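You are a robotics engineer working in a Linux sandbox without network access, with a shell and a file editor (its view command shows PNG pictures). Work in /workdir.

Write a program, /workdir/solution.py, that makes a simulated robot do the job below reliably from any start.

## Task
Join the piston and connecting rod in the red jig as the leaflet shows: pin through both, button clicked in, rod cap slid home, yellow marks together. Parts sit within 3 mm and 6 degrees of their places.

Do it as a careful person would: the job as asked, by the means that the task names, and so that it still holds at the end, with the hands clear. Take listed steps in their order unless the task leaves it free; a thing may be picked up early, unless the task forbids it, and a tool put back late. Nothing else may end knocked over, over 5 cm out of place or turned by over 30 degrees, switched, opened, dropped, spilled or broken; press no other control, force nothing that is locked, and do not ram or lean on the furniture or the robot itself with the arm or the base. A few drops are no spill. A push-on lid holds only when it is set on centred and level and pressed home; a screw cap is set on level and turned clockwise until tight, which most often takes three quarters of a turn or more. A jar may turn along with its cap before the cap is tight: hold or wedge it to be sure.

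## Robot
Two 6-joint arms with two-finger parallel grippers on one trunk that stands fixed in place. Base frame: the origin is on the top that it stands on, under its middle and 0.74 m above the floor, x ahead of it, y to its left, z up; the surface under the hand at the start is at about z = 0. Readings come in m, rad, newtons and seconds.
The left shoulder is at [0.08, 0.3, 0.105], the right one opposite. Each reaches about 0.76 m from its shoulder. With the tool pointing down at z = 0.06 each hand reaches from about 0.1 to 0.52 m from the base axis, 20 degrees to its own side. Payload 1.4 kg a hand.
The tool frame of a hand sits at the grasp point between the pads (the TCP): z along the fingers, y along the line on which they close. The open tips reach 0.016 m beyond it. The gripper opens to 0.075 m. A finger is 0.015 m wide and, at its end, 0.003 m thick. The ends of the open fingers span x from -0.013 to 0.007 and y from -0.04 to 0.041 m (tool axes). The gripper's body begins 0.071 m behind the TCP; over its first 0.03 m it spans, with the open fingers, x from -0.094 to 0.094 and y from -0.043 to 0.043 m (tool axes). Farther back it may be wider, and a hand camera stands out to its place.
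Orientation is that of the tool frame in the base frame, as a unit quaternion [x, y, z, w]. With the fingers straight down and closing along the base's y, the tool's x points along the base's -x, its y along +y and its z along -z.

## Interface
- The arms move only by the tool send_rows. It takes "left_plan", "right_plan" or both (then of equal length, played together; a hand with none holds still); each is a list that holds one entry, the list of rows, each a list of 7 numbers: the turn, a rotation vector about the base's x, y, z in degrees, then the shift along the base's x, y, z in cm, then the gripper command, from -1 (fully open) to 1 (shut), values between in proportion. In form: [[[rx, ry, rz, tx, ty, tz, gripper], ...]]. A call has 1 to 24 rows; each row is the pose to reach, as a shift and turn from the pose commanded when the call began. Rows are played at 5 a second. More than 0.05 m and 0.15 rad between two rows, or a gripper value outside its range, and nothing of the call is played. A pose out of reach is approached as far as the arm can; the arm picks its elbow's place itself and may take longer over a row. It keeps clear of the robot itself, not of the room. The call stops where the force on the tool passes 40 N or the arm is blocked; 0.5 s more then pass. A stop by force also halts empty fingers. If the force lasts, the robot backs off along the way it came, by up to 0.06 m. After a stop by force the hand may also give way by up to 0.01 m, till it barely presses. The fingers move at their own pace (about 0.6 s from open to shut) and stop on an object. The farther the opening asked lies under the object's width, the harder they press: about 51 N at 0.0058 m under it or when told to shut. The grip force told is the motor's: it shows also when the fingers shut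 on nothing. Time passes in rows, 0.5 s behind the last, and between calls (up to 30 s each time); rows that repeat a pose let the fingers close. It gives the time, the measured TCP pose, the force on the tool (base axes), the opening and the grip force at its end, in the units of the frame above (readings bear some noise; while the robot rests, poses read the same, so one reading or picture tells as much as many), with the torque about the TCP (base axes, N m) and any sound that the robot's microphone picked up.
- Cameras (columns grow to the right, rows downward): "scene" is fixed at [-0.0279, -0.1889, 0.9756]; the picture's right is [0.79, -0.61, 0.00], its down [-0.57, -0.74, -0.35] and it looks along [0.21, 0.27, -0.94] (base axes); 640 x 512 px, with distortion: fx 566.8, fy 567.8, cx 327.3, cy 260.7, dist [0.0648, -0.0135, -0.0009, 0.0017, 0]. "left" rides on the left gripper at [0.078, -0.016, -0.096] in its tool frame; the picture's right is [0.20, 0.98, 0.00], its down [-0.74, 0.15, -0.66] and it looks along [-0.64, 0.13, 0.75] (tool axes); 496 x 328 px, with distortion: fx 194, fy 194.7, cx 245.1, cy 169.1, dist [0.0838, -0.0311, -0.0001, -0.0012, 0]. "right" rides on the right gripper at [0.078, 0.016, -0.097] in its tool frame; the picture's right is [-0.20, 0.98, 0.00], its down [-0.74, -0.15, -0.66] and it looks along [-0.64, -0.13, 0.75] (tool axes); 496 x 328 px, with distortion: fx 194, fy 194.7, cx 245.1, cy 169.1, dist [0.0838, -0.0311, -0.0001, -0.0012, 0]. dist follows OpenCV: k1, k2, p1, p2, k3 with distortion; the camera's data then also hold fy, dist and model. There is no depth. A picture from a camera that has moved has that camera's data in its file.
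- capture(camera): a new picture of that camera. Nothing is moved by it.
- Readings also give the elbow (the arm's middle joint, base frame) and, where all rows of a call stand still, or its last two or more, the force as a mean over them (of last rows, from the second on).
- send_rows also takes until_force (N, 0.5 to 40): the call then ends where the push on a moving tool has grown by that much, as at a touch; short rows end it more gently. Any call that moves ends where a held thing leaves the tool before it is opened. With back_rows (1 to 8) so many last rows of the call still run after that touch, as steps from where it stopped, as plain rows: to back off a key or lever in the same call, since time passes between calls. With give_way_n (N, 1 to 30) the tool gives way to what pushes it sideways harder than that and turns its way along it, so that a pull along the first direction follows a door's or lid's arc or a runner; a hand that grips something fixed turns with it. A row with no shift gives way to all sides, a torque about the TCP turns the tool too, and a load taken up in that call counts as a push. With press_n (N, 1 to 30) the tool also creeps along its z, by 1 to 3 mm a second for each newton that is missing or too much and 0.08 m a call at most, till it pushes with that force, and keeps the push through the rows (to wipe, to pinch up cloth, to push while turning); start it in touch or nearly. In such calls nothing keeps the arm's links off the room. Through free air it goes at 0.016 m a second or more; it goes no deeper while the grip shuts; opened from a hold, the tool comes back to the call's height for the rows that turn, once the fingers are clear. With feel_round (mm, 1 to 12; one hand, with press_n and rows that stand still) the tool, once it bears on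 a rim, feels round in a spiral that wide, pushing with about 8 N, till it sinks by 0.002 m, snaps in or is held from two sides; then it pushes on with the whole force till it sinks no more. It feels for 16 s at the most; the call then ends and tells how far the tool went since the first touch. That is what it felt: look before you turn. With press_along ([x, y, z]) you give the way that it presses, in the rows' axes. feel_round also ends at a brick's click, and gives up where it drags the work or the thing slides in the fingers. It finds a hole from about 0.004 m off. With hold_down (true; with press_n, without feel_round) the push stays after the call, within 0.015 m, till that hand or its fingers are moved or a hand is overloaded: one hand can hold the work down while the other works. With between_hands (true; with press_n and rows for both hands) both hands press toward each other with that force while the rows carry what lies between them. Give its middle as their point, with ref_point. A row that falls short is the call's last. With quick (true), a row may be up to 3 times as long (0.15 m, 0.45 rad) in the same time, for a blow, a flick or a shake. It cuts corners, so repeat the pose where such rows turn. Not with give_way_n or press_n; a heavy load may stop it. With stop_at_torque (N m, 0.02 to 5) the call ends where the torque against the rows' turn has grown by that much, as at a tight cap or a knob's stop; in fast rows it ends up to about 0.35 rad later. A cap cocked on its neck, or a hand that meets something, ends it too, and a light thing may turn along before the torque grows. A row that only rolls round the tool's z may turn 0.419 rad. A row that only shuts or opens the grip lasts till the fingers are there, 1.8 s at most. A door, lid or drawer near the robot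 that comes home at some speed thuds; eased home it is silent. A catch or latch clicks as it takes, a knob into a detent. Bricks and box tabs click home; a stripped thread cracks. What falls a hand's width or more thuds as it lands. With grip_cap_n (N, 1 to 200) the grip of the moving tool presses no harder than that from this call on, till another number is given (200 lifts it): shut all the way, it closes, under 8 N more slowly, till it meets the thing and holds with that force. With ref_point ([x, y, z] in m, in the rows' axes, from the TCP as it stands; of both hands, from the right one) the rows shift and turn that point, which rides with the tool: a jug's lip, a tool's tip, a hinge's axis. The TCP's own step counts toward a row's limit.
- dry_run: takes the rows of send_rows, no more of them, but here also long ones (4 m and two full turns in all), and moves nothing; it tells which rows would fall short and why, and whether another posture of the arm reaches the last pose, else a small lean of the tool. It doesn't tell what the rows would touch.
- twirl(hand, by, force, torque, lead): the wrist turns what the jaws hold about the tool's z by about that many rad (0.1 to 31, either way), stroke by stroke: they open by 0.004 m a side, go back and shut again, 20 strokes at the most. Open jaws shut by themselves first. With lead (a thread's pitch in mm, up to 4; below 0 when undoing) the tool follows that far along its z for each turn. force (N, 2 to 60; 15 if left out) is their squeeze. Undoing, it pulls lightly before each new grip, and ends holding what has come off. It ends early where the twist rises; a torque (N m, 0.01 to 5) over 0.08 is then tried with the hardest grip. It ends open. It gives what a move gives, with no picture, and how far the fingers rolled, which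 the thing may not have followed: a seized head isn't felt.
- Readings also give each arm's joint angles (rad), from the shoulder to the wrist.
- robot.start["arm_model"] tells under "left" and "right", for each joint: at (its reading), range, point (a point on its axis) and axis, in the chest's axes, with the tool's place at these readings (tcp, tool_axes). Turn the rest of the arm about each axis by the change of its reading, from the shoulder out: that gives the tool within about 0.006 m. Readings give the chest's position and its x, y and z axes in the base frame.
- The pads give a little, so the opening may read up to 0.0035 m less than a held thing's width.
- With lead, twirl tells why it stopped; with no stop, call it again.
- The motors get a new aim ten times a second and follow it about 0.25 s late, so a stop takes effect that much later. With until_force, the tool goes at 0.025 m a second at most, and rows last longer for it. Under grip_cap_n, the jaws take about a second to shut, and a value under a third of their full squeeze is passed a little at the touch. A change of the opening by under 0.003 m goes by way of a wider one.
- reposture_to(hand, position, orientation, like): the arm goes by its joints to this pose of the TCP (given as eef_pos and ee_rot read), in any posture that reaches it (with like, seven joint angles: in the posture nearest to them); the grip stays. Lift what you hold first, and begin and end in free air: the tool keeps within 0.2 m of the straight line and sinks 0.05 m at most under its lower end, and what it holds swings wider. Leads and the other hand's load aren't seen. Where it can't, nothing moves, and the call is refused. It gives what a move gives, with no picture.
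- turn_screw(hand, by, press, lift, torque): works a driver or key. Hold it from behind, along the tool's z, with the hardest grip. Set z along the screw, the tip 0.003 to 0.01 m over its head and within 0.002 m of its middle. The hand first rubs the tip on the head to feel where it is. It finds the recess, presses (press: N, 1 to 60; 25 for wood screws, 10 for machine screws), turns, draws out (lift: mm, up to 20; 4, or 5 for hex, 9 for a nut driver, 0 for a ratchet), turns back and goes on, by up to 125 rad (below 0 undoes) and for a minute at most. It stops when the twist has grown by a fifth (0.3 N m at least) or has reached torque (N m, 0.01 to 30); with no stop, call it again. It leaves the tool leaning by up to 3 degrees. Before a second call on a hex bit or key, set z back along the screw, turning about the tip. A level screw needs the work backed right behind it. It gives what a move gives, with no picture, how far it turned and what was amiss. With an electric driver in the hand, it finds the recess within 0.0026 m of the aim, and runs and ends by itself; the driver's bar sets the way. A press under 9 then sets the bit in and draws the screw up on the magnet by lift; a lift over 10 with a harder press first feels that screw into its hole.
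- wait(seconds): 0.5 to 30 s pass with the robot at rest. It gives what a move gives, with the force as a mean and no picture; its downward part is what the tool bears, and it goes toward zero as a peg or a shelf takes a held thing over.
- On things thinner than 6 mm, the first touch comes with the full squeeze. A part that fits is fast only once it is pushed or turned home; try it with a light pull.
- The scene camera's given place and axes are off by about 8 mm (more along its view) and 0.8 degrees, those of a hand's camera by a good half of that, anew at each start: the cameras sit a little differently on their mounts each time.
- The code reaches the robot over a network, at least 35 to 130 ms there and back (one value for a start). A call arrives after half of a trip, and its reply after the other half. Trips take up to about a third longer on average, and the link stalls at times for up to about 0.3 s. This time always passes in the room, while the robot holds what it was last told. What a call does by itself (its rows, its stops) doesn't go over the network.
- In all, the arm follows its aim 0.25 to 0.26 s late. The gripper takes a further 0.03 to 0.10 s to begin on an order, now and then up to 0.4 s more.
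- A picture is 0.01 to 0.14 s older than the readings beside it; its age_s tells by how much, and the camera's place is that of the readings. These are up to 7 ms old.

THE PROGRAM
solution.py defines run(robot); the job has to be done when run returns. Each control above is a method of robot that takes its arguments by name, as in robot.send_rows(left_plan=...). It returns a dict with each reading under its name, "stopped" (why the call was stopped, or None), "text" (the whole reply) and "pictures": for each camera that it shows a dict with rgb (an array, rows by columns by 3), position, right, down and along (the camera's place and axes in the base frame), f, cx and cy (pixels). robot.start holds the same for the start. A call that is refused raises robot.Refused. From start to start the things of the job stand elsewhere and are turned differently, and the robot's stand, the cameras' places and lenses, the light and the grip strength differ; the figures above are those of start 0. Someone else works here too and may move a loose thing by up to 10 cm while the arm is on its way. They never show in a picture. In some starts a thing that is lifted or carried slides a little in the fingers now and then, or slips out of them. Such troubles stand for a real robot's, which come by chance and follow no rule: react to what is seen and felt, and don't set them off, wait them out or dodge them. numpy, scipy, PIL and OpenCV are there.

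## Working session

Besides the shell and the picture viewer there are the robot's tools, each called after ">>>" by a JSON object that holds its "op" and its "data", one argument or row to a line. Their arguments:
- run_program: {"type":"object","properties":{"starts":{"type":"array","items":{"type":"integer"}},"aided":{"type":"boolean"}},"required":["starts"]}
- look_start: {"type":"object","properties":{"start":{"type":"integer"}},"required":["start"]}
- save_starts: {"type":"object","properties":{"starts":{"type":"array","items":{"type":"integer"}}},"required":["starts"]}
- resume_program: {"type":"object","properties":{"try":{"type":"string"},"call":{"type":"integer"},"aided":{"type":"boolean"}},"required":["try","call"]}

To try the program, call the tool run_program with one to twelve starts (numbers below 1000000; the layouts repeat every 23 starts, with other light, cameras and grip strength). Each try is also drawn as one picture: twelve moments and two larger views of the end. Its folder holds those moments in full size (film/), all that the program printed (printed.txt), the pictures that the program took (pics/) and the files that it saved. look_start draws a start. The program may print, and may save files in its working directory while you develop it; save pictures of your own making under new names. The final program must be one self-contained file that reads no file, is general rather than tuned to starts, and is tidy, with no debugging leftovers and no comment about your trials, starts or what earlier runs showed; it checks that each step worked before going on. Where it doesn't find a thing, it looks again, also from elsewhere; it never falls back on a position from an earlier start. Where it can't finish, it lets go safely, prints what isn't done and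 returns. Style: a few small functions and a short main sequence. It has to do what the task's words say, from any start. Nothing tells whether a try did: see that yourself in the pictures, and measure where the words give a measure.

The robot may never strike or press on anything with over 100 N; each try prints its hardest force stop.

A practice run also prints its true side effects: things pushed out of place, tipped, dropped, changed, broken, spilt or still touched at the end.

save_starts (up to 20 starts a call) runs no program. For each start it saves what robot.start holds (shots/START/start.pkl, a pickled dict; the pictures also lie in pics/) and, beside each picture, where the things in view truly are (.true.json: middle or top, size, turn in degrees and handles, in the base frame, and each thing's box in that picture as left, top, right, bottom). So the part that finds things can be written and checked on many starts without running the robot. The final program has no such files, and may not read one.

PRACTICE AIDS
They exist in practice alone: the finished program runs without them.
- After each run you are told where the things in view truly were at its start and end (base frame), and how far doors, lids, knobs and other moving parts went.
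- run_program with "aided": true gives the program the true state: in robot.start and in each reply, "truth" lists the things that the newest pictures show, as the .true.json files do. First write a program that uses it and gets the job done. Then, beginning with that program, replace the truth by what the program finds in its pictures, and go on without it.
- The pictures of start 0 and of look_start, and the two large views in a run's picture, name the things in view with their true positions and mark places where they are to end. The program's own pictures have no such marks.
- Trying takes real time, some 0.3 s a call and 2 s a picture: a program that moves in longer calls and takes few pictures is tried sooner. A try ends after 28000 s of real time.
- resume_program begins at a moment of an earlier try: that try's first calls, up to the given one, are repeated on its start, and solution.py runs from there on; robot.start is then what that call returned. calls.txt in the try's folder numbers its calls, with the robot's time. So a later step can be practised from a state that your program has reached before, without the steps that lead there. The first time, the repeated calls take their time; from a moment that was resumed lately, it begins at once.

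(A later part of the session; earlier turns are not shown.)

```bash
cd /workdir/dev; cat p7_cell.py p8_find.py
```

```text
# ---------------------------------------------------------------- the work cell: what is where, and what is in the way

DOWN = pose(turn=np.diag([-1, 1, -1.0]))


class Cell:
    def __init__(self, robot):
        self.robot, self.belief = robot, Belief()
        self.arms = [Arm(robot, name, self.belief) for name in ("left", "right")]
        self.known, self.seen, self.views, self.bench = [], set(), [], {}
        T = View(robot.start["pictures"]["scene"]).T
        self.belief.put("scene camera", T, spread((6, 6, 14), 0.7, T))

    def other(self, arm):
        return self.arms[arm is self.arms[0]]

    @staticmethod
    def busy(arm):
        return np.abs(arm.q - arm.rest).max() > 0.1

    def holder(self, name):
        return next((arm for arm in self.arms if arm.held == name), None)

    def model(self, name):
        """The pose of a thing in the base frame, as a function of the belief."""
        arm = self.holder(name)
        tool = arm.model(arm.q) if arm else lambda mean: FLAT
        return lambda mean: tool(mean) @ mean[name]

    def where(self, name):
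        return self.model(name)(self.belief.mean)

    def forget(self, name):
        if name in self.known:
            self.known.remove(name)
            self.seen.discard(name)

    def bodies(self, without=()):
        """Shapes and poses of the things that are known, and of what stands behind the jig."""
        bodies = [(KINDS[name].shape, self.where(name)) for name in self.known if name not in without]
        return bodies + [(FIXTURES, FLAT)] + [(BACKDROP, self.where("jig")) for _ in {"jig"} & set(self.known)]

    # ---- seeing

    def look(self, arm=None):
        """Takes a picture with a hand's camera or the scene camera and corrects the belief by it."""
        camera = arm.name if arm else "scene"
        view = View(self.robot.capture(camera=camera)["pictures"][camera])
        view.arm, view.fits, view.finds = arm, {}, {}
        if arm:
            arm.q = joints_for(arm.side, view.T @ inv(arm.mount))
            arm.age_drift()
            view.open[int(view.centre[1] + 0.28 * view.focal[1]):] = 0
        tool = arm.model(arm.q) if arm else lambda mean: FLAT
        view.eye = lambda mean: tool(mean) @ mean[f"{camera} camera"]
        self.frame(view)
        for other in self.arms:
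            balls = arm_balls(other.side, other.true(other.q), hand_balls(other.side, other.width))
            view.cover(balls[:10] if other is arm else balls)
        samples = self.bench[camera] = self.bench.get(camera, [])[-9:] + [view.bench_colours()]
        view.balance(np.median(np.vstack(samples + [view.rgb[view.size[1] // 4, ::50]]), axis=0))
        if arm and arm.finger_fits < 4 and arm.width > 0.074:
            self.fit_fingers(view, tool)
        for name in list(self.known):
            self.track(view, name)
        self.views = self.views[-15:] + [view]
        return view

    def frame(self, view):
        """Gives a view the pose and the screens that are believed now."""
        view.T = view.eye(self.belief.mean)
        view.fingers = [(fingers_shape(round(view.arm.width / MM), True), view.arm.tool())] if view.arm else []
        view.screens = self.bodies() + view.fingers

    def measure(self, view, shape, model, blur, doubt=0):
        """Fits a shape where the belief puts it; gives the fit and the call that takes it in."""
        eye = view.T
        guess, slopes = self.belief.linearise(lambda mean: eye @ inv(view.eye(mean)) @ model(mean))
        blur = spread(blur, blur) + swing(eye[:3, 3], guess, 0, 0.05)
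        fit = locate(view, shape, guess, slopes @ self.belief.cov @ slopes.T + blur + doubt)

        def accept():
            self.belief.update(slopes, fit.weight, fit.pull, blur)
            self.frame(view)
        return fit, accept

    def fit_fingers(self, view, tool):
        view.screens.pop()
        fit, accept = self.measure(view, fingers_shape(75, False), tool, 0.4)
        view.fits["fingers"] = fit
        if fit.score > 0.55:
            view.arm.finger_fits += 1
            accept()
        self.frame(view)

    def track(self, view, name):
        """Corrects the belief by how a known thing looks in a view, allowing for a part having shifted."""
        kind, T, arm = KINDS[name], self.where(name), self.holder(name)
        line = Outline(view, kind.shape, T, 100)
        least = 0.2 if name in self.seen else 0.45
        if len(line.index) < max(15, least * line.whole) or kind.shape.radius * view.scale(T[:3, 3]) < 9:
            return
        fit, accept = self.measure(view, kind.shape, self.model(name), kind.blur)
        if name in PARTS and (fit.score < kind.sure + 0.15 or fit.surprise > 12):
            shift = swing(PAD, self.belief.mean[name], (4, 0.4, 4), (1.5, 7, 1.5)) if arm else resting_doubt(name, T, 4, 5)
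            frame = np.kron(np.eye(2), arm.tool()[:3, :3] if arm else np.eye(3))
            wider = self.measure(view, kind.shape, self.model(name), kind.blur, frame @ shift @ frame.T)
            if wider[0].score > max(fit.score + 0.08, kind.sure) or fit.surprise > 12 and fit.score > kind.sure:
                self.belief.loosen(name, shift)
                fit, accept = wider
        view.fits[name] = fit
        if fit.score > kind.sure:
            self.seen.add(name)
            accept()

    def adopt(self, view, name, T, doubt):
        """Takes a thing to be about at T if the view bears it out."""
        self.belief.put(name, T, doubt)
        self.known.append(name)
        self.track(view, name)
        if not self.sees(view, name):
            self.forget(name)
        return name in self.known

    @staticmethod
    def sees(view, name):
        return name in view.fits and view.fits[name].score > KINDS[name].sure

    # ---- keeping clear

    def floor(self):
        """The height under which something unknown may stand."""
        return 0.04 if "piston" in self.known else 0.07

    def clearance(self, balls, without=()):
        """The free distance around each of a stack of balls, up to 4 cm."""
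        centres, room = balls[..., :3], balls[..., 3] + 0.04
        for shape, T in self.bodies(without):
            near = np.linalg.norm(centres - carry(T, shape.middle), axis=-1) < shape.radius + room
            room[near] = np.minimum(room[near], shape.distance(carry(inv(T), centres[near])))
        return room - balls[..., 3]

    def room(self, arm, q, width=None, without=(), floor=0.0):
        """The least free distance around an arm and what it holds, for each of a stack of postures."""
        in_hand = hand_balls(arm.side, arm.width if width is None else width)
        if width is None and arm.held:
            in_hand = np.vstack([in_hand, place_balls(self.belief.mean[arm.held], part_balls(arm.held))])
        balls = arm_balls(arm.side, arm.true(q), in_hand)
        trunk, balls = balls[..., :8, :], balls[..., 4:, :]
        room = np.minimum(balls[..., 2] - balls[..., 3] - floor, self.clearance(balls, (arm.held, *without)))
        other = self.other(arm)
        other = arm_balls(other.side, other.rest, hand_balls(other.side, 0.075)[-17::2]) + (0, 0, 0, 0.02)
        return np.minimum.reduce([room.min(axis=-1), apart(balls[..., 16:, :], trunk), apart(balls, other)])

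    def travel(self, arm, goal, without=()):
        """Takes an arm to a posture on a way that keeps well clear of everything."""
        def cost(vias):
            ends = [np.broadcast_to(q, (len(vias), 1, 6)) for q in (arm.q, goal)]
            corners = np.concatenate([ends[0], vias, ends[1]], axis=1)
            lengths = np.linalg.norm(np.diff(corners, axis=1) * (1, 1, 1, 0.5, 0.5, 0.3), axis=2)
            path = np.linspace(corners[:, :-1], corners[:, 1:], 12, axis=2)
            room = self.room(arm, path, None, without, self.floor())
            tight = np.maximum(0.03 - room, 0) ** 2 + 0.01 * (slack(path) < 0.02)
            return (lengths * (1 + 8000 * tight.mean(axis=2))).sum(axis=1), lengths.sum(axis=1)

        best = np.linspace(arm.q, goal, 4)[1:3]
        (least,), (length,) = cost(best[None])
        postures = [goal]
        if least > 1.15 * length + 0.05:
            for width in (0.5, 0.4, 0.3, 0.2, 0.15, 0.1, 0.06):
                vias = best + width * (DICE.normal(size=(24, 1, 6)) + DICE.normal(size=(24, 2, 6))) * (0.7, 0.5, 0.5, 0.6, 0.4, 0.4)
                vias = np.clip(vias, LEAST + 0.1, MOST - 0.1)
                costs = cost(vias)[0]
                if costs.min() < least:
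                    least, best = costs.min(), vias[costs.argmin()]
                    postures = [*best, goal]
        corners = np.array([arm.q, *postures])
        room = self.room(arm, np.linspace(corners[:-1], corners[1:], 25, axis=1).reshape(-1, 6), None, without)
        if room.min() < min(room[0], room[-1], 0.008) - 0.004:
            raise Setback(f"no clear way for the {arm.name} arm")
        arm.sweep(postures)

    def use(self, arm):
        """Parks the other arm."""
        if self.busy(self.other(arm)):
            self.travel(self.other(arm), self.other(arm).rest)
        return arm

    def choose_rests(self):
        """Picks for each arm a folded posture well away from the jig."""
        for arm in self.arms:
            postures = np.array([(turn, *FOLDED[1:]) for turn in np.linspace(-1.6, 1.6, 17)])
            tools = links(arm.side, postures)[6][:, :3, 3]
            away = np.minimum(np.linalg.norm((tools - carry(self.where("jig"), (0.07, 0, 0)))[:, :2], axis=1), 0.42)
            room = np.minimum(self.room(arm, postures), 0.04)
            arm.rest = postures[np.argmax(away + 12 * room - 0.03 * np.abs(postures[:, 0]))]

    def look_at(self, point, distance, arms=None):
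        """Brings a hand's camera to a fresh viewpoint of a point and looks."""
        options = []
        for arm, farther in itertools.product(arms or [arm for arm in self.arms if not arm.held], (0, 0.035, 0.08)):
            bearing = np.arctan2(point[1] - 0.3 * arm.side, point[0] - 0.06)
            leans = np.array(list(itertools.product((0, 12, 24, 36, 50), (-25, 0, 25), range(-90, 91, 30)))) * DEG
            tools = turns(2, bearing) @ turns(1, -leans[:, 0]) @ turns(0, leans[:, 1]) @ DOWN @ turns(2, leans[:, 2])
            cameras = tools @ self.belief.mean[f"{arm.name} camera"]
            sights = cameras[:, :3, :3] @ unit((0, -0.42, 1))
            eyes = point - (distance + farther) * sights
            tools[:, :3, 3] = eyes - cameras[:, :3, 3]
            postures = arm.readings(tools)
            fit = slack(postures) > 0.1
            fit[fit] = self.room(arm, postures[fit], floor=self.floor()) > 0.02
            stale = sum(np.exp(-np.sum((eyes - view.T[:3, 3]) ** 2, axis=1) / 0.07 ** 2) for view in self.views[-8:])
            costs = 3 * (1 + sights[:, 2]) + stale + 0.2 * np.linalg.norm(postures - arm.q, axis=1) + 8 * farther
            for shape, T in self.bodies(PARTS):
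                costs += 2 * shape.hides(carry(inv(T), point + 0.01 * Z), carry(inv(T), eyes))
            costs += 0.4 * self.busy(self.other(arm))
            options += [(costs[k], arm, postures[k]) for k in np.flatnonzero(fit)]
        for _, arm, q in sorted(options, key=lambda option: option[0])[:3]:
            with contextlib.suppress(Setback):
                self.travel(self.use(arm), q)
                return self.look(arm)
        return None

    def inspect(self, name, arms=None):
        """Looks at a known thing from a fresh viewpoint; tells whether it is seen where it is believed."""
        shape = KINDS[name].shape
        view = self.look_at(carry(self.where(name), shape.middle), 0.17 + 0.5 * shape.radius, arms)
        return bool(view) and self.sees(view, name)


def apart(balls, others):
    a, b = balls.astype(np.float32), np.swapaxes(others, -1, -2).astype(np.float32)
    squares = (a[..., :3] ** 2).sum(axis=-1)[..., None] + (b[..., :3, :] ** 2).sum(axis=-2)[..., None, :]
    return (np.sqrt(np.abs(squares - 2 * a[..., :3] @ b[..., :3, :])) - a[..., 3:] - b[..., 3:, :]).min(axis=(-1, -2))


# ---------------------------------------------------------------- finding things

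# Where the furniture stands from the jig, and the doubt about it (mm, degrees).
FURNITURE = {"cradle": ((-215, 25, 0), (25, 8, 0.3), 1.5), "sockets": ((360, -8, 0), (25, 8, 0.3), 1.5),
             "leaflet": ((70, 225, 0), (110, 30, 0.3), 7)}


def first_views(cell):
    """Pictures in which to seek the jig: with the folded arms turned this way and that, then from the hands."""
    for turn in (0, 0.9):
        for arm in cell.arms:
            arm.rest = np.r_[turn, FOLDED[1:]]
            arm.sweep([arm.rest])
        yield cell.look()
    for arm in cell.arms:
        arm.rest = FOLDED
    for arm, y in itertools.product(cell.arms, (0.1, 0, 0.2)):
        yield cell.look_at(np.array([0.24, y * arm.side, 0]), 0.28, [arm])


def find_jig(cell):
    shape = KINDS["jig"].shape
    for view in filter(None, first_views(cell)):
        for rough in search(view, "jig", np.array([0.28, 0, 0]), 0.36, 3)[:2]:
            doubt = spread((8, 8, 1), (0.1, 0.1, 2)) + swing(view.T[:3, 3], rough.T, 8, 2.5 if view.arm else 0.7)
            starts = [rough.T @ pose((x, 0, 0)) for x in np.linspace(-0.05, 0.05, 15)]
            fit, T = max(((Fit(view, shape, T, doubt, T, (7, 5, 3, 2, 1.5)), T) for T in starts), key=lambda pair: pair[0].merit)
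            T = moved(T, (fit.T - T)[:3, 3] * (1, 1, 0))
            if min(fit.shown, fit.score) > 0.5 and cell.adopt(view, "jig", T, spread((25, 25, 0.2), (0.05, 0.05, 2))):
                return view
    raise Setback("the red jig is nowhere to be seen")


def survey(cell):
    """Folds the arms, finds the furniture and lets each hand's camera learn its errors on the jig."""
    view = find_jig(cell)
    for name, (place, shift, yaw) in FURNITURE.items():
        T = cell.where("jig") @ pose(np.array(place) * MM)
        cell.belief.put(name, T, spread(shift, (0.1, 0.1, yaw), T))
        cell.known.append(name)
        cell.track(view, name)
    cell.choose_rests()
    for arm in cell.arms:
        for along in (0.07, 0.07 - 0.1 * arm.side, 0.07 + 0.05 * arm.side):
            cell.look_at(carry(cell.where("jig"), (along, 0, 0.03)), 0.25, [arm])


def stands_free(cell, name, T):
    points = carry(T, KINDS[name].shape.at[::5])
    depth = np.min([shape.distance(carry(inv(B), points)) for shape, B in cell.bodies()], axis=0)
    return np.mean(depth < -2 * MM) < 0.12


def sightings(cell, name):
    """Where the recent pictures may show a part, as fits, the best first."""
    for view in cell.views:
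        if name not in view.finds:
            view.screens = cell.bodies() + view.fingers
            view.finds[name] = search(view, name, carry(cell.where("jig"), (0.07, 0, 0)), 0.6, 4)
    fits = [fit for view in cell.views for fit in view.finds[name] if fit.merit > KINDS[name].sure - 0.15]
    fits = [fit for fit in fits if stands_free(cell, name, fit.T)]
    places = np.array([fit.T[:3, 3] for fit in fits])

    def support(fit):
        return fit.merit + 0.05 * min(np.sum(np.linalg.norm(places - fit.T[:3, 3], axis=1) < 0.02), 4)
    return sorted(fits, key=support, reverse=True)


def confirm(cell, name, T):
    """Looks closely for a part about at T, and again from elsewhere if that leaves doubt."""
    kind = KINDS[name]
    middle = carry(T, kind.shape.middle)
    view = cell.look_at(middle, 0.17 + 0.5 * kind.shape.radius)
    fits = search(view, name, middle, 0.05 + kind.shape.radius) if view else []
    for fit in [fit for fit in fits if stands_free(cell, name, fit.T)][:1]:
        if cell.adopt(view, name, fit.T, resting_doubt(name, fit.T, 10, 10)) and view.fits[name].merit < kind.sure + 0.2:
            if not cell.inspect(name):
                cell.forget(name)
    return name in cell.known


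def find(cell, name):
    """Finds a part in the recent pictures, or else in new ones from all over the bench."""
    spots = [(x, y, 0) for _ in range(2) for x in (0.3, -0.25, 0.1, 0.45, -0.07) for y in (0.11, -0.11)]
    tried = []
    while True:
        fits = [fit for fit in sightings(cell, name)
                if sum(np.linalg.norm(fit.T[:3, 3] - place) < 0.03 for place in tried) < 1 + (len(spots) < 10)]
        if fits and (fits[0].merit > KINDS[name].sure or len(tried) < 6 - len(spots) // 4):
            tried.append(fits[0].T[:3, 3])
            if confirm(cell, name, fits[0].T):
                return
        elif spots:
            cell.look_at(carry(cell.where("jig"), spots.pop(0)), 0.26)
        else:
            raise Setback(f"the {name} is nowhere to be seen")


def find_parts(cell):
    for arm in cell.arms:
        cell.use(arm)
    cell.look()
    for name in ("rod", "piston", "cap", "button", "pin"):
        find(cell, name)
```

```bash
cd /workdir/dev; cat p9_plan.py p9y_hand.py; cat ../solution.py; cat rec.py lib.py
```

```text
# ---------------------------------------------------------------- taking hold

HOVER = 0.05
WEIGHTS = {"piston": 3.0, "rod": 4.0, "pin": 0.7, "button": 0.4, "cap": 1.0}


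def grasps(site, closing, width, leans, cost=0.0):
    """Tool poses in a part's frame, with width and cost, that close on a site (mm); leans count from straight down."""
    for way, lean in itertools.product((closing, -closing), leans):
        ahead = carry(spin(closing, lean), -Z)
        axes = np.array([np.cross(way, ahead), way, ahead]).T
        yield pose(np.array(site) * MM - axes @ PAD, axes), width * MM, cost


GRASPS = {
    "piston": [*grasps((-5.6, 0, 17), X, 43.6, range(-60, 61, 10))],
    "rod": [*grasps((85, 0, -1), Y, 21.5, range(-40, 41, 10))],
    "pin": [*grasps((0, 0, 15), Y, 18.8, around(10)), *grasps((0, 0, 3), Y, 18.8, around(10), 0.3)],
    "button": [*grasps((0, 0, 4), Y, 23, around(10)), *grasps((0, 0, 0), Y, 23, range(100, 261, 10), 0.3)],
    "cap": [*grasps((25.5, 0, 0), X, 10.5, range(-40, 41, 10)),
            *grasps((9, 29.5, 0), Y, 17, range(-40, 41, 10), 1), *grasps((9, -29.5, 0), Y, 17, range(-40, 41, 10), 1)],
}

# How a part may be set down between two grasps: the attitude in which it comes to rest, and others that tip into it.
PARKINGS = {"pin": [[FLAT], [spin(Y, 90)]], "button": [[FLAT, spin(Y, 20)], [spin(Y, 90), spin(Y, 105)]]}


def twins(name, T):
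    """The poses that a part's symmetry makes the same as T, as far as they can matter to a grasp."""
    if name not in ("pin", "button"):
        return T[None]
    ends = [T, T @ spin(X, 180)] if name == "pin" else [T]
    if abs(T[2, 2]) > 0.95:
        return np.array([max(ends, key=lambda end: end[2, 2]) @ spin(Z, yaw) for yaw in around(20)])
    return np.array([end @ pose(turn=np.arctan2(end[2, 1], end[2, 0]) * Z) for end in ends])


def tightness(margin):
    return np.where(margin > -2 * MM, (np.maximum(6 * MM - margin, 0) / (3 * MM)) ** 2, np.inf)


def strain(arm, tools):
    """What it costs an arm to come down to each of a stack of tool poses, if nothing but the bench is in the way."""
    costs = np.full(tools.shape[:-2], np.inf)
    fit = (tools[..., 2, 2] < -0.55) & (np.abs(tools[..., 2, 1]) < 0.3)
    fit[fit] = slack(arm.readings(tools[fit])) > 0.1
    tools, balls = tools[fit], hand_balls(arm.side, 0.04)
    free = np.minimum(*(slack(arm.readings(raised(tools, height))) for height in (0, HOVER)))
    lowest = (tools[:, 2, :3] @ balls[:, :3].T - balls[:, 3]).min(axis=1, initial=1) + tools[:, 2, 3]
    lean = np.arccos(-tools[:, 2, 2].clip(-1, 1)) / (35 * DEG)
    costs[fit] = np.where((free > 0.1) & (lowest > 0), 0.5 * lean ** 2 + 0.5 * lean ** 4 + tightness(lowest + 3 * MM)
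                          + (np.maximum(0.3 - free, 0) / 0.15) ** 2, np.inf)
    return costs


def crowding(cell, arm, name, tools, widths):
    """What the things around add to the cost of some tool poses, and how wide the fingers had best be open there."""
    costs, openings = np.zeros(len(tools)), np.zeros(len(tools))
    for width in np.unique(widths):
        rows = widths == width
        postures = arm.readings(np.array([raised(tools[rows], height) for height in (0, 0.015, HOVER)]))
        spare = np.array([18, 12, 7]) * MM
        margins = np.array([np.minimum(cell.room(arm, postures, width + more, [name], -1).min(axis=0), more / 2) for more in spare])
        costs[rows], openings[rows] = tightness(margins.max(axis=0)), width + spare[margins.argmax(axis=0)]
    return costs, openings


class Holds:
    """The cost of each grasp by each arm for each of a stack of poses of a part."""

    def __init__(self, cell, name, poses, choices=None):
        self.cell, self.name, self.poses, self.checked = cell, name, poses, set()
        self.grips, self.widths, extra = map(np.array, zip(*(choices or GRASPS[name])))
        self.costs = np.hstack([strain(arm, poses[:, None] @ self.grips) + extra for arm in cell.arms])
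        self.openings = np.zeros_like(self.costs)

    def check(self, rows):
        """Adds the cost of crowding to some rows; tells whether they all had it already."""
        rows = set(rows) - self.checked
        for row, (k, arm) in itertools.product(rows, enumerate(self.cell.arms)):
            usable = np.flatnonzero(np.isfinite(self.costs[row].reshape(2, -1)[k]))
            more, openings = crowding(self.cell, arm, self.name, self.poses[row] @ self.grips[usable], self.widths[usable])
            self.costs[row, usable + k * len(self.grips)] += more
            self.openings[row, usable + k * len(self.grips)] = openings
        self.checked |= rows
        return not rows

    def hold(self, row, column):
        k, grip = divmod(column, len(self.grips))
        return Hold(self.cell.arms[k], self.poses[row], self.grips[grip], self.widths[grip], self.openings[row, column])


Hold = collections.namedtuple("Hold", "arm pose grip width opening")


def parkings(cell, name):
    """Poses on free spots of the bench, a number for the rest that each leads to, and whether it is that rest."""
    shape, poses, states, final = KINDS[name].shape, [], [], []
    spots = carry(cell.where("jig"), box(np.arange(-0.3, 0.5, 0.085), (-0.16, -0.11, 0.11, 0.16), [0])) * (1, 1, 0)
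    for k, attitudes in enumerate(PARKINGS.get(name, [[FLAT]])):
        upright = len(twins(name, attitudes[0])) > 2
        for (n, spot), attitude, yaw in itertools.product(enumerate(spots), attitudes, around(30)):
            T = resting(shape, [(attitude, [yaw])])[0]
            poses.append(moved(T, spot - carry(T, shape.middle) * (1, 1, 0)))
            states.append(((k * 100 + n) * 360 + yaw * (not upright)))
            final.append(attitude is attitudes[0])
    poses = np.array(poses)
    free = cell.clearance(place_balls(poses, part_balls(name)), [name]).min(axis=1) > 0.015
    return poses[free], np.unique(np.array(states)[free], return_inverse=True)[1], np.array(final)[free]


def route(holds, states, final):
    """The cheapest chain of grasps from the last state but one to the last, as (row, column, row) and its cost."""
    placing = holds.costs * np.where(states == states.max(), 2, 1)[:, None] + 0.5 * ~final[:, None]
    picking = np.where(final[:, None], holds.costs, np.inf)
    to_go = np.r_[np.full(states.max(), np.inf), 0]
    for _ in range(5):
        onward = placing + to_go[states][:, None]
        totals = picking + onward.min(axis=0) + 2.5
        np.minimum.at(to_go, states, totals.min(axis=1))
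    state, chain = states.max() - 1, []
    while np.isfinite(to_go[state]) and state != states.max() and len(chain) < 5:
        row, column = np.unravel_index(np.where((states == state)[:, None], totals, np.inf).argmin(), totals.shape)
        chain.append((row, column, onward[:, column].argmin()))
        state = states[chain[-1][2]]
    return chain, to_go[-2]


def plan(cell, name, goal):
    """The next grasp on a part's way to a goal, the hold with which it ends, and whether that is at the goal."""
    starts, goals = twins(name, cell.where(name)), twins(name, goal)
    for direct in (True, False):
        poses, states, final = (np.zeros((0, 4, 4)), np.zeros(0, int), np.zeros(0, bool)) if direct else parkings(cell, name)
        states = np.r_[states, np.repeat(states.max(initial=-1) + np.array([1, 2]), (len(starts), len(goals)))]
        final = np.r_[final, np.ones(len(starts) + len(goals), bool)]
        holds = Holds(cell, name, np.vstack([poses, starts, goals]))
        chain, cost = route(holds, states, final)
        while not holds.check(row for link in chain for row in link[::2]):
            chain, cost = route(holds, states, final)
        if chain and (cost < 6 or not direct):
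            start, column, end = chain[0]
            return holds.hold(start, column), holds.hold(end, column), len(chain) == 1
    raise Setback(f"no way to grasp the {name}")


# ---------------------------------------------------------------- moving parts

def relocate(cell, name):
    """Finds a part anew that is not where it was believed to be."""
    T = cell.where(name)
    cell.forget(name)
    cell.views = []
    if not confirm(cell, name, T):
        for arm in cell.arms:
            cell.use(arm)
        cell.look()
        find(cell, name)


def rise(arm, height=HOVER):
    """Lifts a hand straight up, as far as it reaches."""
    for T in (raised(arm.tool(), share * height) for share in (1, 0.7, 0.4)):
        if slack(arm.readings(T)) > 0.08:
            return arm.glide(T, 0.05)


def take(cell, name, hold):
    """Brings the fingers round a part and shuts them."""
    arm, twin = cell.use(hold.arm), inv(cell.where(name)) @ hold.pose
    cell.belief.derive(name, lambda mean: mean[name] @ twin, np.zeros((6, 6)))
    arm.opening = 0.075
    cell.travel(arm, arm.joints(raised(cell.where(name) @ hold.grip, HOVER)))
    if not cell.sees(cell.look(arm), name):
        raise Setback(f"the {name} is not under the hand")
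    arm.opening, T = hold.opening, cell.where(name) @ hold.grip
    arm.glide(raised(T, 0.035))
    arm.glide(T, 0.03)
    arm.settle(T, carry(T, PAD), 1.3 * MM)
    arm.grip(0)
    if not -4.5 * MM < arm.width - hold.width < 2 * MM:
        arm.grip(hold.opening)
        raise Setback(f"the fingers missed the {name}")
    tool, pads = arm.model(arm.q), pose(PAD)

    def in_hand(mean):
        slip = gap(pads, inv(tool(mean)) @ mean[name] @ hold.grip @ pads) * (1, 0, 1, 0, 1, 0)
        return moved(pads, slip) @ inv(hold.grip @ pads)
    cell.belief.derive(name, in_hand, swing(PAD, inv(hold.grip), (0.8, 0.4, 0.6), (1, 1.5, 1)))
    arm.held = name


def laid(T, height):
    return pose((*T[:2, 3], height), np.arctan2(T[1, 0], T[0, 0]) * Z)


class Carrier:
    """A hand that holds a part for a goal. Offsets are in mm along the jig's axes, from that goal."""

    def __init__(self, cell, hold, goal, feature=(0, 0, 0)):
        self.cell, self.arm, self.name, self.opening = cell, hold.arm, hold.arm.held, hold.opening
        self.goal, self.twin, self.feature = goal, inv(goal()) @ hold.pose, np.array(feature) * MM

    def target(self, offset):
        return moved(self.goal() @ self.twin, self.cell.where("jig")[:3, :3] @ offset * MM)

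    def tool(self, offset):
        return self.target(offset) @ inv(self.cell.belief.mean[self.name])

    def offset(self):
        there, here = (carry(T, self.feature) for T in (self.target((0, 0, 0)), self.cell.where(self.name)))
        return (here - there) @ self.cell.where("jig")[:3, :3] / MM

    def arrive(self):
        self.arm.weight = WEIGHTS[self.name]
        rise(self.arm)
        self.cell.look(self.arm)
        self.cell.travel(self.arm, self.arm.joints(self.tool((0, 0, HOVER / MM))))
        self.cell.look(self.arm)

    def line_up(self, offset, within=0.8, length=0.03, force=None):
        """Goes to an offset, looks, and corrects."""
        self.go(offset, force)
        self.cell.look(self.arm)
        self.arm.settle(self.tool(offset), carry(self.target(offset), self.feature), within * MM, length, self.push(force))

    def push(self, force):
        return None if force is None else self.cell.where("jig")[:3, :3] @ force

    def go(self, offset, force=None):
        self.arm.glide(self.tool(offset), 0.025, self.push(force))
        return self.offset()

    def press(self, force):
        self.arm.press(self.push(force), carry(self.cell.where(self.name), self.feature))
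        return self.offset()

    def let_go(self, flat=None):
        """Opens the fingers and lifts the hand; the part is taken to lie flat at a height if one is given."""
        model = self.cell.model(self.name)
        self.cell.belief.derive(self.name, lambda mean: model(mean) if flat is None else laid(model(mean), flat),
                                spread((1, 1, 0.5), (0.7, 0.7, 1)))
        self.arm.held = None
        self.arm.grip(self.opening)
        rise(self.arm)
        self.arm.opening = 0.075


def set_down(cell, hold):
    """Puts the part in a hand down on the bench, and looks how it came to rest."""
    hand = Carrier(cell, hold, lambda: hold.pose)
    hand.arrive()
    hand.go((0, 0, 6))
    hand.go((0, 0, -2), (0, 0, -1))
    hand.let_go()
    relocate(cell, hand.name)


def fetch(cell, name, goal, feature=(0, 0, 0)):
    """Brings a part over its goal, by way of the bench if no single grasp will do."""
    for _ in range(5):
        start, end, direct = plan(cell, name, goal())
        take(cell, name, start)
        if direct:
            hand = Carrier(cell, end, goal, feature)
            hand.arrive()
            return hand
        set_down(cell, end)
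    raise Setback(f"the {name} cannot be brought into a good grasp")


def take_to_slide(cell, name, goal):
    """Grasps a part where it lies on the jig in a way that also suits the end of its slide."""
    holds = Holds(cell, name, np.array([cell.where(name), goal()]))
    holds.check((0, 1))
    costs = holds.costs.sum(axis=0)
    if not np.isfinite(costs.min()):
        raise Setback(f"no way to slide the {name}")
    take(cell, name, holds.hold(0, costs.argmin()))
    return Carrier(cell, holds.hold(1, costs.argmin()), goal)
import sys; sys.path.insert(0,'/workdir/dev')
from rec import *
LEVEL=50.4*MM
def on_jig(cell,x): return cell.where('jig')@pose((x*MM,0,LEVEL))
def bore(cell,z): return pose(cell.where('piston')[:3,3]+z*MM*Z,cell.where('jig')[:3,:3])
def check(cell,*names):
    for n in names: cell.inspect(n); state(cell,'inspect '+n,[(t['name'][:6],t['centre'],t['yaw'],t['tilt']) for t in things(cell) if 'carton' not in t['name'] and t['name']!='leaflet'])
@guarded
def run(robot):
    cell=Cell(robot); survey(cell); find_parts(cell); checkpoint(cell,'found')
    cell.inspect('piston')
    h=fetch(cell,'piston',lambda:on_jig(cell,-28))
    h.line_up((0,0,32),1.2); h.line_up((0,0,7)); h.go((0,0,-3),(0,0,-3)); h.go((-7,0,-2),(-1,0,-3)); cell.look(h.arm); h.let_go(LEVEL)
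    check(cell,'piston','piston'); checkpoint(cell,'piston')
    cell.inspect('rod')
    h=fetch(cell,'rod',lambda:on_jig(cell,20),(130,0,0))
    h.line_up((0,0,12),1.2); h.go((0,0,-2),(0,0,-3)); h.let_go(LEVEL)
    check(cell,'rod'); checkpoint(cell,'rodlaid')
    h=take_to_slide(cell,'rod',lambda:bore(cell,0))
    for x in (30,12): h.line_up((x,0,0),1,.06,(0,0,-2))
    h.go((-6,0,0),(-2,0,-2)); cell.look(h.arm); state(cell,'in'); h.let_go(LEVEL)
    check(cell,'rod','piston'); checkpoint(cell,'rod')
    cell.inspect('pin')
    h=fetch(cell,'pin',lambda:bore(cell,30),(0,0,-24))
    for k in range(4):
        h.line_up((0,0,26))
        if h.go((0,0,-3),(0,0,-1))[2]<2: break
    cell.look(h.arm); h.let_go(); cell.forget('pin')
    check(cell,'piston'); checkpoint(cell,'pin')
    cell.inspect('button')
    h=fetch(cell,'button',lambda:bore(cell,30.5),(0,0,-7.5))
    h.line_up((0,0,9)); h.go((0,0,-1),(0,0,-1)); cell.look(h.arm)
    for f in (6,12,20,28):
        h.press((0,0,-f))
        if h.arm.clicks: break
    cell.look(h.arm); h.let_go()
    check(cell,'button','button'); checkpoint(cell,'button')
    cell.inspect('cap')
    h=fetch(cell,'cap',lambda:laid(cell.where('rod')@pose((.178,0,0)),LEVEL))
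    h.line_up((0,0,12),1.2); h.go((0,0,-2),(0,0,-2)); h.let_go(LEVEL)
    check(cell,'cap'); checkpoint(cell,'caplaid')
    h=take_to_slide(cell,'cap',lambda:cell.where('rod')@pose((.1391,0,0)))
    for k in range(3):
        h.line_up((35,0,0),.6,.03,(0,0,-1))
        if h.go((22,0,0),(-1,0,-1))[0]<28: break
    h.go((-3,0,0),(-2,0,-1)); cell.look(h.arm); h.press((-8,0,-1)); cell.look(h.arm); h.press((-14,0,-1)); h.let_go(LEVEL)
    check(cell,'cap','cap')
    for a in cell.arms: cell.use(a)
"development aids: logs of calls, views and moves"
from lib import *
import lib, traceback
class Recorder:
    def __init__(s,robot): s.robot=robot; s.start=robot.start; s.Refused=robot.Refused; s.log=[('start',{},robot.start)]
    def __getattr__(s,k):
        def call(**kw):
            t=time.time(); r=getattr(s.robot,k)(**kw); r['wall']=time.time()-t; s.log.append((k,kw,r)); return r
        return call
LOOKS=[]; MOVES=[]
_look=Cell.look
def look(cell,arm=None):
    t=time.process_time(); v=_look(cell,arm); r=cell.robot.log[-1][2]; cam=arm.name if arm else 'scene'
    LOOKS.append(dict(call=len(cell.robot.log)-1,cam=cam,pic=r['pictures'][cam],T=v.T.copy(),open=v.open.copy(),bench=(v.rgb/np.maximum(v.colour,1e-6))[v.colour.min(2)>.1][0],
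        things={n:cell.where(n) for n in cell.known},truth=r.get('truth'),fits={n:(f.score,f.shown,f.surprise,f.T) for n,f in v.fits.items()},
        arms={a.name:dict(q=a.q.copy(),aim=a.aim.copy(),heading=a.heading.copy(),width=a.width,tool=a.tool(),held=a.held) for a in cell.arms},mean={k:m.copy() for k,m in cell.belief.mean.items()}))
    note(f"look {len(LOOKS)-1} {cam} c{len(cell.robot.log)-1} "+' '.join(f'{n[:4]}={f.score:.2f}/{f.shown:.1f}/{f.surprise:.0f}' for n,f in v.fits.items()))
    return v
Cell.look=look
_follow=Arm.follow
def follow(a,path,*k,**kw):
    q0=a.q.copy(); b,fr=a.bias.copy(),a.friction.copy(); r=_follow(a,path,*k,**kw)
    MOVES.append(dict(arm=a.name,q0=q0,goal=np.array(path[-1]),prev=np.array(path[max(-4,-len(path))]),q=a.q.copy(),aim=a.aim.copy(),heading=a.heading.copy(),n=len(path),bias=b,friction=fr,weight=a.weight,args=(k,kw),call=len(a.robot.log)-1))
    return r
Arm.follow=follow
def note(*a):
    with open('notes.txt','a') as f: print(*a,file=f)
lib.note=note
def guarded(job):
    def run(robot):
        robot=Recorder(robot); t0=time.time(); c0=time.process_time()
        try: job(robot)
        except Exception as e: note(traceback.format_exc()); print('EXC',repr(e)[:200])
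        note(f'wall {time.time()-t0:.0f} cpu {time.process_time()-c0:.0f} robot',{k:(sum(c[0]==k for c in robot.log),round(sum(c[2].get('wall',0) for c in robot.log if c[0]==k))) for k in {c[0] for c in robot.log}},os.environ.get('OMP_NUM_THREADS'),os.environ.get('OPENBLAS_NUM_THREADS'))
        pickle.dump(dict(looks=LOOKS,moves=MOVES,start=robot.start,calls=[(k,kw,{a:b for a,b in r.items() if a!='pictures'}) for k,kw,r in robot.log]),open('rec.pkl','wb'))
        LOOKS.clear(); MOVES.clear()
    return run
def things(cell):
    for k,kw,r in cell.robot.log[::-1]:
        if r.get('truth'): t=r['truth']; return t['things'] if isinstance(t,dict) else t
    return []
def state(cell,tag,*more):
    J=cell.where('jig'); o=f'{tag} c{len(cell.robot.log)-1}: '
    for n in PARTS:
        if n in cell.known:
            g=gap(FLAT,inv(J)@cell.where(n))
            if abs(g[1])<.06 and -.08<g[0]<.22: o+=f'{n} {(g[:3]*1000).round(1)} {(g[3:]/DEG).round(1)} '
    note(o,*more)
def checkpoint(cell,tag):
    r=cell.robot; n=len(r.log)-1+getattr(cell,'offset',0)
    d=dict(belief=cell.belief,known=cell.known,seen=cell.seen,bench=cell.bench,arms=[{k:v for k,v in a.__dict__.items() if k not in('robot','belief')} for a in cell.arms],call=n,more={k:v for k,v in cell.__dict__.items() if k in('done',)})
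    pickle.dump(d,open(f'cp_{tag}.pkl','wb')); note(f'CHECKPOINT {tag} call {n}')
def restore(robot,path):
    d=pickle.load(open(path,'rb')); cell=Cell.__new__(Cell); cell.robot,cell.belief,cell.known,cell.seen,cell.bench,cell.views,cell.offset=robot,d['belief'],d['known'],d['seen'],d['bench'],[],d['call']; cell.__dict__.update(d['more'])
    cell.arms=[Arm.__new__(Arm) for _ in d['arms']]
    for a,x in zip(cell.arms,d['arms']): a.__dict__.update(x); a.robot,a.belief=robot,cell.belief
    return cell
def logged(cls,name):
    f=getattr(cls,name)
    def g(h,*a,**k):
        r=f(h,*a,**k); last=next(c[2] for c in h.cell.robot.log[::-1] if c[0]!='capture')
        extra=[l for l in last['text'].split('\n') if any(w in l.lower() for w in('sound','click','thud','heard'))]
        state(h.cell,f'  {name}{a}',f"F{np.array(last[h.arm.name+'_contact_force'])} w{h.arm.width*1000:.1f}",*extra); return r
    setattr(cls,name,g)
for n in('go','line_up','press','let_go','arrive'): logged(Carrier,n)
_take=take
def take(cell,name,hold):
    note(f'take {name} {hold.arm.name} lean {angle((hold.pose@hold.grip)[:3,2],-Z):.0f} open {hold.opening*1000:.0f}'); _take(cell,name,hold); note(f'  width {hold.arm.width*1000:.1f} in hand',gap(inv(hold.grip),cell.belief.mean[name])*1000)
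lib.take=take
import glob,pickle,json,time,sys,os
for _f in sorted(glob.glob('/workdir/dev/p[0-9]*.py')): exec(compile(open(_f).read(),_f,'exec'))
np.set_printoptions(precision=3,suppress=True,linewidth=170)
```

```bash
cd /workdir/dev; cat ds.py t16.py t15.py t10.py t21.py t23.py t22.py replay.py; ls -la /tmp/*.pkl; ls ../runs | tail -30
```

```text
"oracle poses of the parts in the recorded views"
from t10 import *
def oracle(v,n,t):
    k=KINDS[n]; c=np.array(t['centre']); tilt=t['tilt']; y=t['yaw']; A=[]
    if n in('rod','cap'): A=[spin(Z,y)]
    elif n=='piston': A=[spin(Z,y)@spin(X,s*tilt) for s in (1,-1)] if c[2]>.03 else [spin(Z,y+d)@spin(Y,90) for d in (0,90,180,270)]
    elif tilt<10 or tilt>170: A=[spin(Y,180*(tilt>90))]
    else: A=[spin(Z,a)@spin(Y,tilt) for a in range(0,360 if n=='button' else 180,30)]
    best=None
    for T in A:
        T=resting(k.shape,[(T,[0])])[0]; T=moved(T,(c-carry(T,k.shape.middle))*(1,1,0))
        if Outline(v,k.shape,T,100).share()<.55: continue
        f=locate(v,k.shape,T,spread((9,9,2),(1,1,4 if len(A)<5 else 12)),5)
        if f.shown>.55 and (best is None or f.merit>best.merit): best=f
    return best
if __name__=='__main__':
    runs=sorted(r.split('/')[-2] for r in glob.glob('/workdir/runs/01[3-6]*/rec.pkl') if '014_start5' not in r and '015_start21' not in r)[int(sys.argv[1])::2]; out=[]
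    for run in runs:
        R=rec(run)
        for i,l in enumerate(R['looks']):
            if 'jig' not in l['things'] or i<4: continue
            l={**l,'things':{n:T for n,T in l['things'].items() if n not in PARTS}}; v=remake(l); O={}
            for n in PARTS:
                t=tru(l,n)
                if t and KINDS[n].shape.radius*v.scale(np.array(t['centre']))>8:
                    f=oracle(v,n,t)
                    if f: O[n]=(f.T,f.score,f.shown)
            if O: out.append(dict(run=run,i=i,l={k:l[k] for k in('pic','T','open','bench','things','cam','arms','truth')},O=O))
    pickle.dump(out,open(f'/tmp/ds{sys.argv[1]}.pkl','wb')); print(len(out))
from t10 import *
BODY=dict(piston=METAL,pin=METAL,rod=DARK,cap=DARK,button=BRASS)
def feats(view,n,T):
    shape=KINDS[n].shape; eye=carry(inv(T),view.T[:3,3]); sight=unit(eye-shape.skin); facing=(sight*shape.skin_normal).sum(1)
    mirror=2*facing[:,None]*shape.skin_normal-sight
    P=shape.skin[(facing>.25)&((BODY[n]!=METAL)|(mirror@T[2,:3]>.3))]; P=carry(T,P[~shape.hides(eye,P)]); P=P[view.shows(P,shape)]
    if len(P)<3: return 0,0,0,0,0
    px=view.project(P)[None]; ins=sample(view.paints[BODY[n]],px).mean(); st=sample(view.paints[STEEL],px).mean()
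    line=Outline(view,shape,T,150); sc=view.scale(T[:3,3]); out=line.pixels+line.normal*(2+.004*sc); G=view.ground(out,0)
    free=~shape.hides(eye,carry(inv(T),G),2*MM); bare=view.shows(G,shape)
    ar=sample(view.paints[BODY[n]],out[free&bare][None]).mean() if (free&bare).any() else 1
    return ins,st,ar,bare[free].mean() if free.any() else 0,view.shows(view.ground(px[0],0),shape).mean()
if __name__=='__main__':
    D=pickle.load(open(f'/tmp/ds{sys.argv[1]}.pkl','rb')); rows=[]
    for d in D[::2]:
        v=remake(d['l']); base=list(v.screens); J=d['l']['things']['jig']
        for k,n in enumerate(("rod","piston","cap","button","pin")):
            v.screens=base+[(KINDS[m].shape,d['O'][m][0]) for m in ("rod","piston","cap","button","pin")[:k] if m in d['O']]
            if n in d['O']:
                T,s,sh=d['O'][n]; rows.append((n,1,d['run'],d['i'],d['l']['cam'],v.scale(T[:3,3]),s,sh,*feats(v,n,T),T))
            t=tru(d['l'],n)
            for f in search(v,n,carry(J,(.07,0,0)),.6,3):
                e=np.linalg.norm(carry(f.T,KINDS[n].shape.middle)-t['centre']) if t else 1
                pts=carry(f.T,KINDS[n].shape.at[::5]); dep=np.min([s.distance(carry(inv(B),pts)) for s,B in v.screens],axis=0)
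                if np.mean(dep<-2*MM)<.12 and f.shown>0: rows.append((n,0 if e>.035 else 2,d['run'],d['i'],d['l']['cam'],v.scale(f.T[:3,3]),f.score,f.shown,*feats(v,n,f.T),f.T))
    pickle.dump(rows,open(f'/tmp/rows{sys.argv[1]}.pkl','wb'))
import lib
from replay import *
run=sys.argv[1]; ims=[]; labels=[]; want=sys.argv[2:]
def conf(cell,name,T,c=lib.confirm):
    n0=cell.robot.n; r=c(cell,name,T); L=[l for l in cell.robot.R['looks'] if n0<l['call']<=cell.robot.n]; t=tru(L[-1],name) if L else None
    vs=cell.views[-len(L):] if L else []; mid=carry(T,KINDS[name].shape.middle)
    print(name,mid,t and (t['centre'],t['tilt']),r,[name in v.fits and (round(v.fits[name].score,2),round(v.fits[name].shown,1),round(angle(v.fits[name].T[:3,2],Z))) for v in vs])
    if name in want:
        for v in vs: ims.append(draw(v,[(KINDS[name].shape,v.fits[name].T)] if name in v.fits else [],4 if name!='piston' else 2.5,(mid,40 if name!='piston' else 64))); labels.append(name)
    return r
lib.confirm=conf
cell=Cell(Replay(run))
try: survey(cell); find_parts(cell)
except (Ended,Setback) as e: print('ended',e)
if ims: sheet(ims,6,f'/workdir/v/{run}.png',labels)
from show import *
NAMES={'piston':'piston','rod':'connecting rod','pin':'gudgeon pin','button':'pin button','cap':'rod cap'}
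def tru(l,n):
    t=l['truth']; t=t['things'] if isinstance(t,dict) else t
    return next((x for x in t or [] if x['name']==NAMES[n]),None)
if __name__=='__main__':
  for run in sys.argv[1:]:
    R=rec(run)
    E=np.array([(m['goal']-m['q'])*m['heading'] for m in R['moves']])*1000; print('short mrad',E.mean(0),E.std(0)); print(R['moves'][-1]['friction']*1000,R['moves'][-1]['bias']*1000)
    print({k:(v*1000).round() for k,v in R['looks'][-1]['mean'].items() if k in('left','right')})
    J=R['looks'][-1]['things']; print({n:(carry(inv(J['jig']),T[:3,3])*1000).round() for n,T in J.items()},J['jig'][:3,3])
    for i,l in enumerate(R['looks']):
        if 'jig' not in l['things']: continue
        v=remake(l); out=f"{i:2d} {l['cam'][0]} "; t0=time.time()
        for n in PARTS:
            F=search(v,n,carry(l['things']['jig'],[.07,0,0]),.55); t=tru(l,n)
            out+=f'| {n[:3]}'+('* ' if t else '  ')
            for f in F[:2]:
                e=np.linalg.norm(carry(f.T,KINDS[n].shape.middle)-t['centre'])*1000 if t else 999
                if f.merit>.28 or e<15: out+=f"{f.merit:.2f}/{f.shown:.1f}"+(f"e{e:.0f} " if e<40 else 'X ')
        print(out,f'{time.time()-t0:.0f}s')
"planner on the true layouts"
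import lib
from t10 import *
def layout(s):
    st=pickle.load(open(f'/workdir/shots/{s}/start.pkl','rb'))
    class Rb: start=st; Refused=ValueError
    cell=Cell(Rb()); f=f'/workdir/dev/jig{s}.npy'; f='/tmp/jig%d.npy'%s
    if not os.path.exists(f):
        best=None
        for k in (s,s+23):
            if not os.path.exists(f'/workdir/shots/{k}'): continue
            st=pickle.load(open(f'/workdir/shots/{k}/start.pkl','rb')); v=View(st['pictures']['scene'])
            for n,sd in (('left',1),('right',-1)): v.cover(arm_balls(sd,np.array(st[n+'_joint angles'])[JOINTS],hand_balls(sd,.075)))
            v.screens=[(FIXTURES,FLAT)]; v.balance(np.median(v.bench_colours(),axis=0))
            for r in search(v,'jig',np.array([.28,0,0]),.36,3)[:1]:
                g=max((Fit(v,KINDS['jig'].shape,T,spread((10,10,.1),(.1,.1,2)),T) for T in [r.T@pose((x,0,0)) for x in np.linspace(-.05,.05,15)]),key=lambda f:f.merit)
                if best is None or g.merit>best.merit: best=g
        np.save(f,best.T if best else np.zeros((4,4)))
    J=np.load(f)
    if not J.any(): return None
    J=pose((*J[:2,3],0),np.arctan2(J[1,0],J[0,0])*Z); t=truths(s)
    def put(n,T): cell.belief.put(n,T,spread(1,1)); cell.known.append(n)
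    put('jig',J)
    for n,(p,_,_) in FURNITURE.items(): put(n,J@pose(np.array(p)*MM))
    if 'leaflet' in t: x=t['leaflet']; L=pose((*x['centre'][:2],0),x['yaw']*DEG*Z)@pose((0,-.05,0)); cell.belief.mean['leaflet']=L
    for n in PARTS:
        x=t.get(NAMES[n])
        if not x: print(s,'no',n); continue
        A=spin(Z,x['yaw'])@spin(X if n=='piston' and x['centre'][2]>.03 else Y,x['tilt']*(x['tilt']>6)); T=resting(KINDS[n].shape,[(A,[0])])[0]
        put(n,moved(T,(x['centre']-carry(T,KINDS[n].shape.middle))*(1,1,0)))
    cell.choose_rests(); return cell
if __name__=='__main__':
  for s in map(int,sys.argv[1:]):
    cell=layout(s)
    if not cell: print(s,'no jig'); continue
    J=cell.where('jig'); o=f'{s}: '
    for n,g,fin in (('piston',(-28,0,50.5),(-31,0,50.5)),('rod',(20,0,50.3),(-31,0,50.3)),('pin',(-31,0,80.5),None),('button',(-31,0,84),(-31,0,81)),('cap',(146,0,50.3),(108,0,50.3))):
        if n not in cell.known: continue
        t0=time.time(); o+=f' | {n[:3]} '
        try:
            for k in range(5):
                a,b,done=plan(cell,n,J@pose(np.array(g)*MM)); le=lambda h:angle((h.pose@h.grip)[:3,2],-Z)
                o+=f"{a.arm.name[0].upper()}{le(a):.0f}/{le(b):.0f}"+(f"o{(min(a.opening,b.opening)-a.width)*1000:.0f}" if min(a.opening,b.opening)-a.width<.015 else '')+' '
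                if done: break
                T=b.pose
                if n=='button':
                    tl=angle(T[:3,2],Z); T=T@spin(Y,-20 if 10<tl<30 else -15 if tl>100 else 0)
                cell.belief.mean[n]=T
        except Setback as e: o+='FAIL '
        o+=f'({time.time()-t0:.0f}s)'
        if fin: cell.belief.mean[n]=J@pose(np.array(fin)*MM)
        else: cell.forget(n)
    print(o,flush=True)
"t23 run thing scale half calls... : crops round a thing, looks chosen by call number"
from t10 import *
R=rec(sys.argv[1]); n=sys.argv[2]; sc=float(sys.argv[3]); half=int(sys.argv[4]); ims=[]; lab=[]
for a in sys.argv[5:]:
    plain=a.endswith('p'); c=int(a.rstrip('p')); l=min(R['looks'],key=lambda l:abs(l['call']-c)); v=remake(l)
    T=l['things'].get(n); p=carry(T,KINDS[n].shape.middle) if T is not None else np.array(tru(l,n)['centre'])
    ims.append(draw(v,[] if plain else [s for s in v.screens if s[0] not in (FIXTURES,BACKDROP)],sc,(p,half))); lab.append(f"c{l['call']}")
sheet(ims,max(1,int(1990//ims[0].shape[1])),labels=lab)
from t10 import *
R=rec(sys.argv[1]); a,b=int(sys.argv[2]),int(sys.argv[3])
f=lambda v:' '.join(f'{x*1000:4.0f}' for x in v)
for m in R['moves']:
    if a<=m['call']<=b: print(m['call'],m['arm'][0],f"n{m['n']:2d} {'L' if len(m['args'][0])>1 and m['args'][0][1] else ' '} move",f(m['goal']-m['q0']),'| short',f(m['goal']-m['q']),'| lead',f(m['aim']-m['q']),'| fr',f(m['friction']),'| b',f(m['bias']))
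print(m['q'])
"replays the recorded replies of a run while the calls stay of the same kind"
from t10 import *
class Ended(Exception): pass
class Replay:
    Refused=ValueError
    def __init__(s,run,upto=10**9):
        s.R=rec(run); s.start=s.R['start']; s.n=0; s.upto=upto; s.pics={l['call']:l for l in s.R['looks']}; s.worst=0
    def __getattr__(s,k):
        def call(**kw):
            s.n+=1
            if s.n>=len(s.R['calls']) or s.n>s.upto: raise Ended(s.n)
            kk,kw0,r=s.R['calls'][s.n]
            if kk!=k or set(kw)!=set(kw0) or kw.get('camera')!=kw0.get('camera'): raise Ended(f'{s.n}: {k} {list(kw)} but {kk} {list(kw0)}')
            if k=='capture': r={**r,'pictures':{kw['camera']:s.pics[s.n]['pic']}}
            return r
        return call
-rw-r--r-- 1 agent agent 133616370 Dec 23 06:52 /tmp/ds0.pkl
-rw-r--r-- 1 agent agent 126405146 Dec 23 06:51 /tmp/ds1.pkl
-rw-r--r-- 1 agent agent    126301 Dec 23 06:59 /tmp/fine.pkl
-rw-r--r-- 1 agent agent    315405 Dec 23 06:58 /tmp/rows0.pkl
-rw-r--r-- 1 agent agent    288955 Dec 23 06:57 /tmp/rows1.pkl
009_start5
010_start12
012_start12
012_start9
013_start12
013_start9
014_start1
014_start21
014_start5
014_start9
015_start1
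015_start21
015_start5
015_start9
016_start1
016_start10
016_start13
016_start15
016_start18
016_start20
016_start21
016_start4
016_start5
016_start7
016_start8
016_start9
017_start0
017_start11
017_start3
017_start6
```

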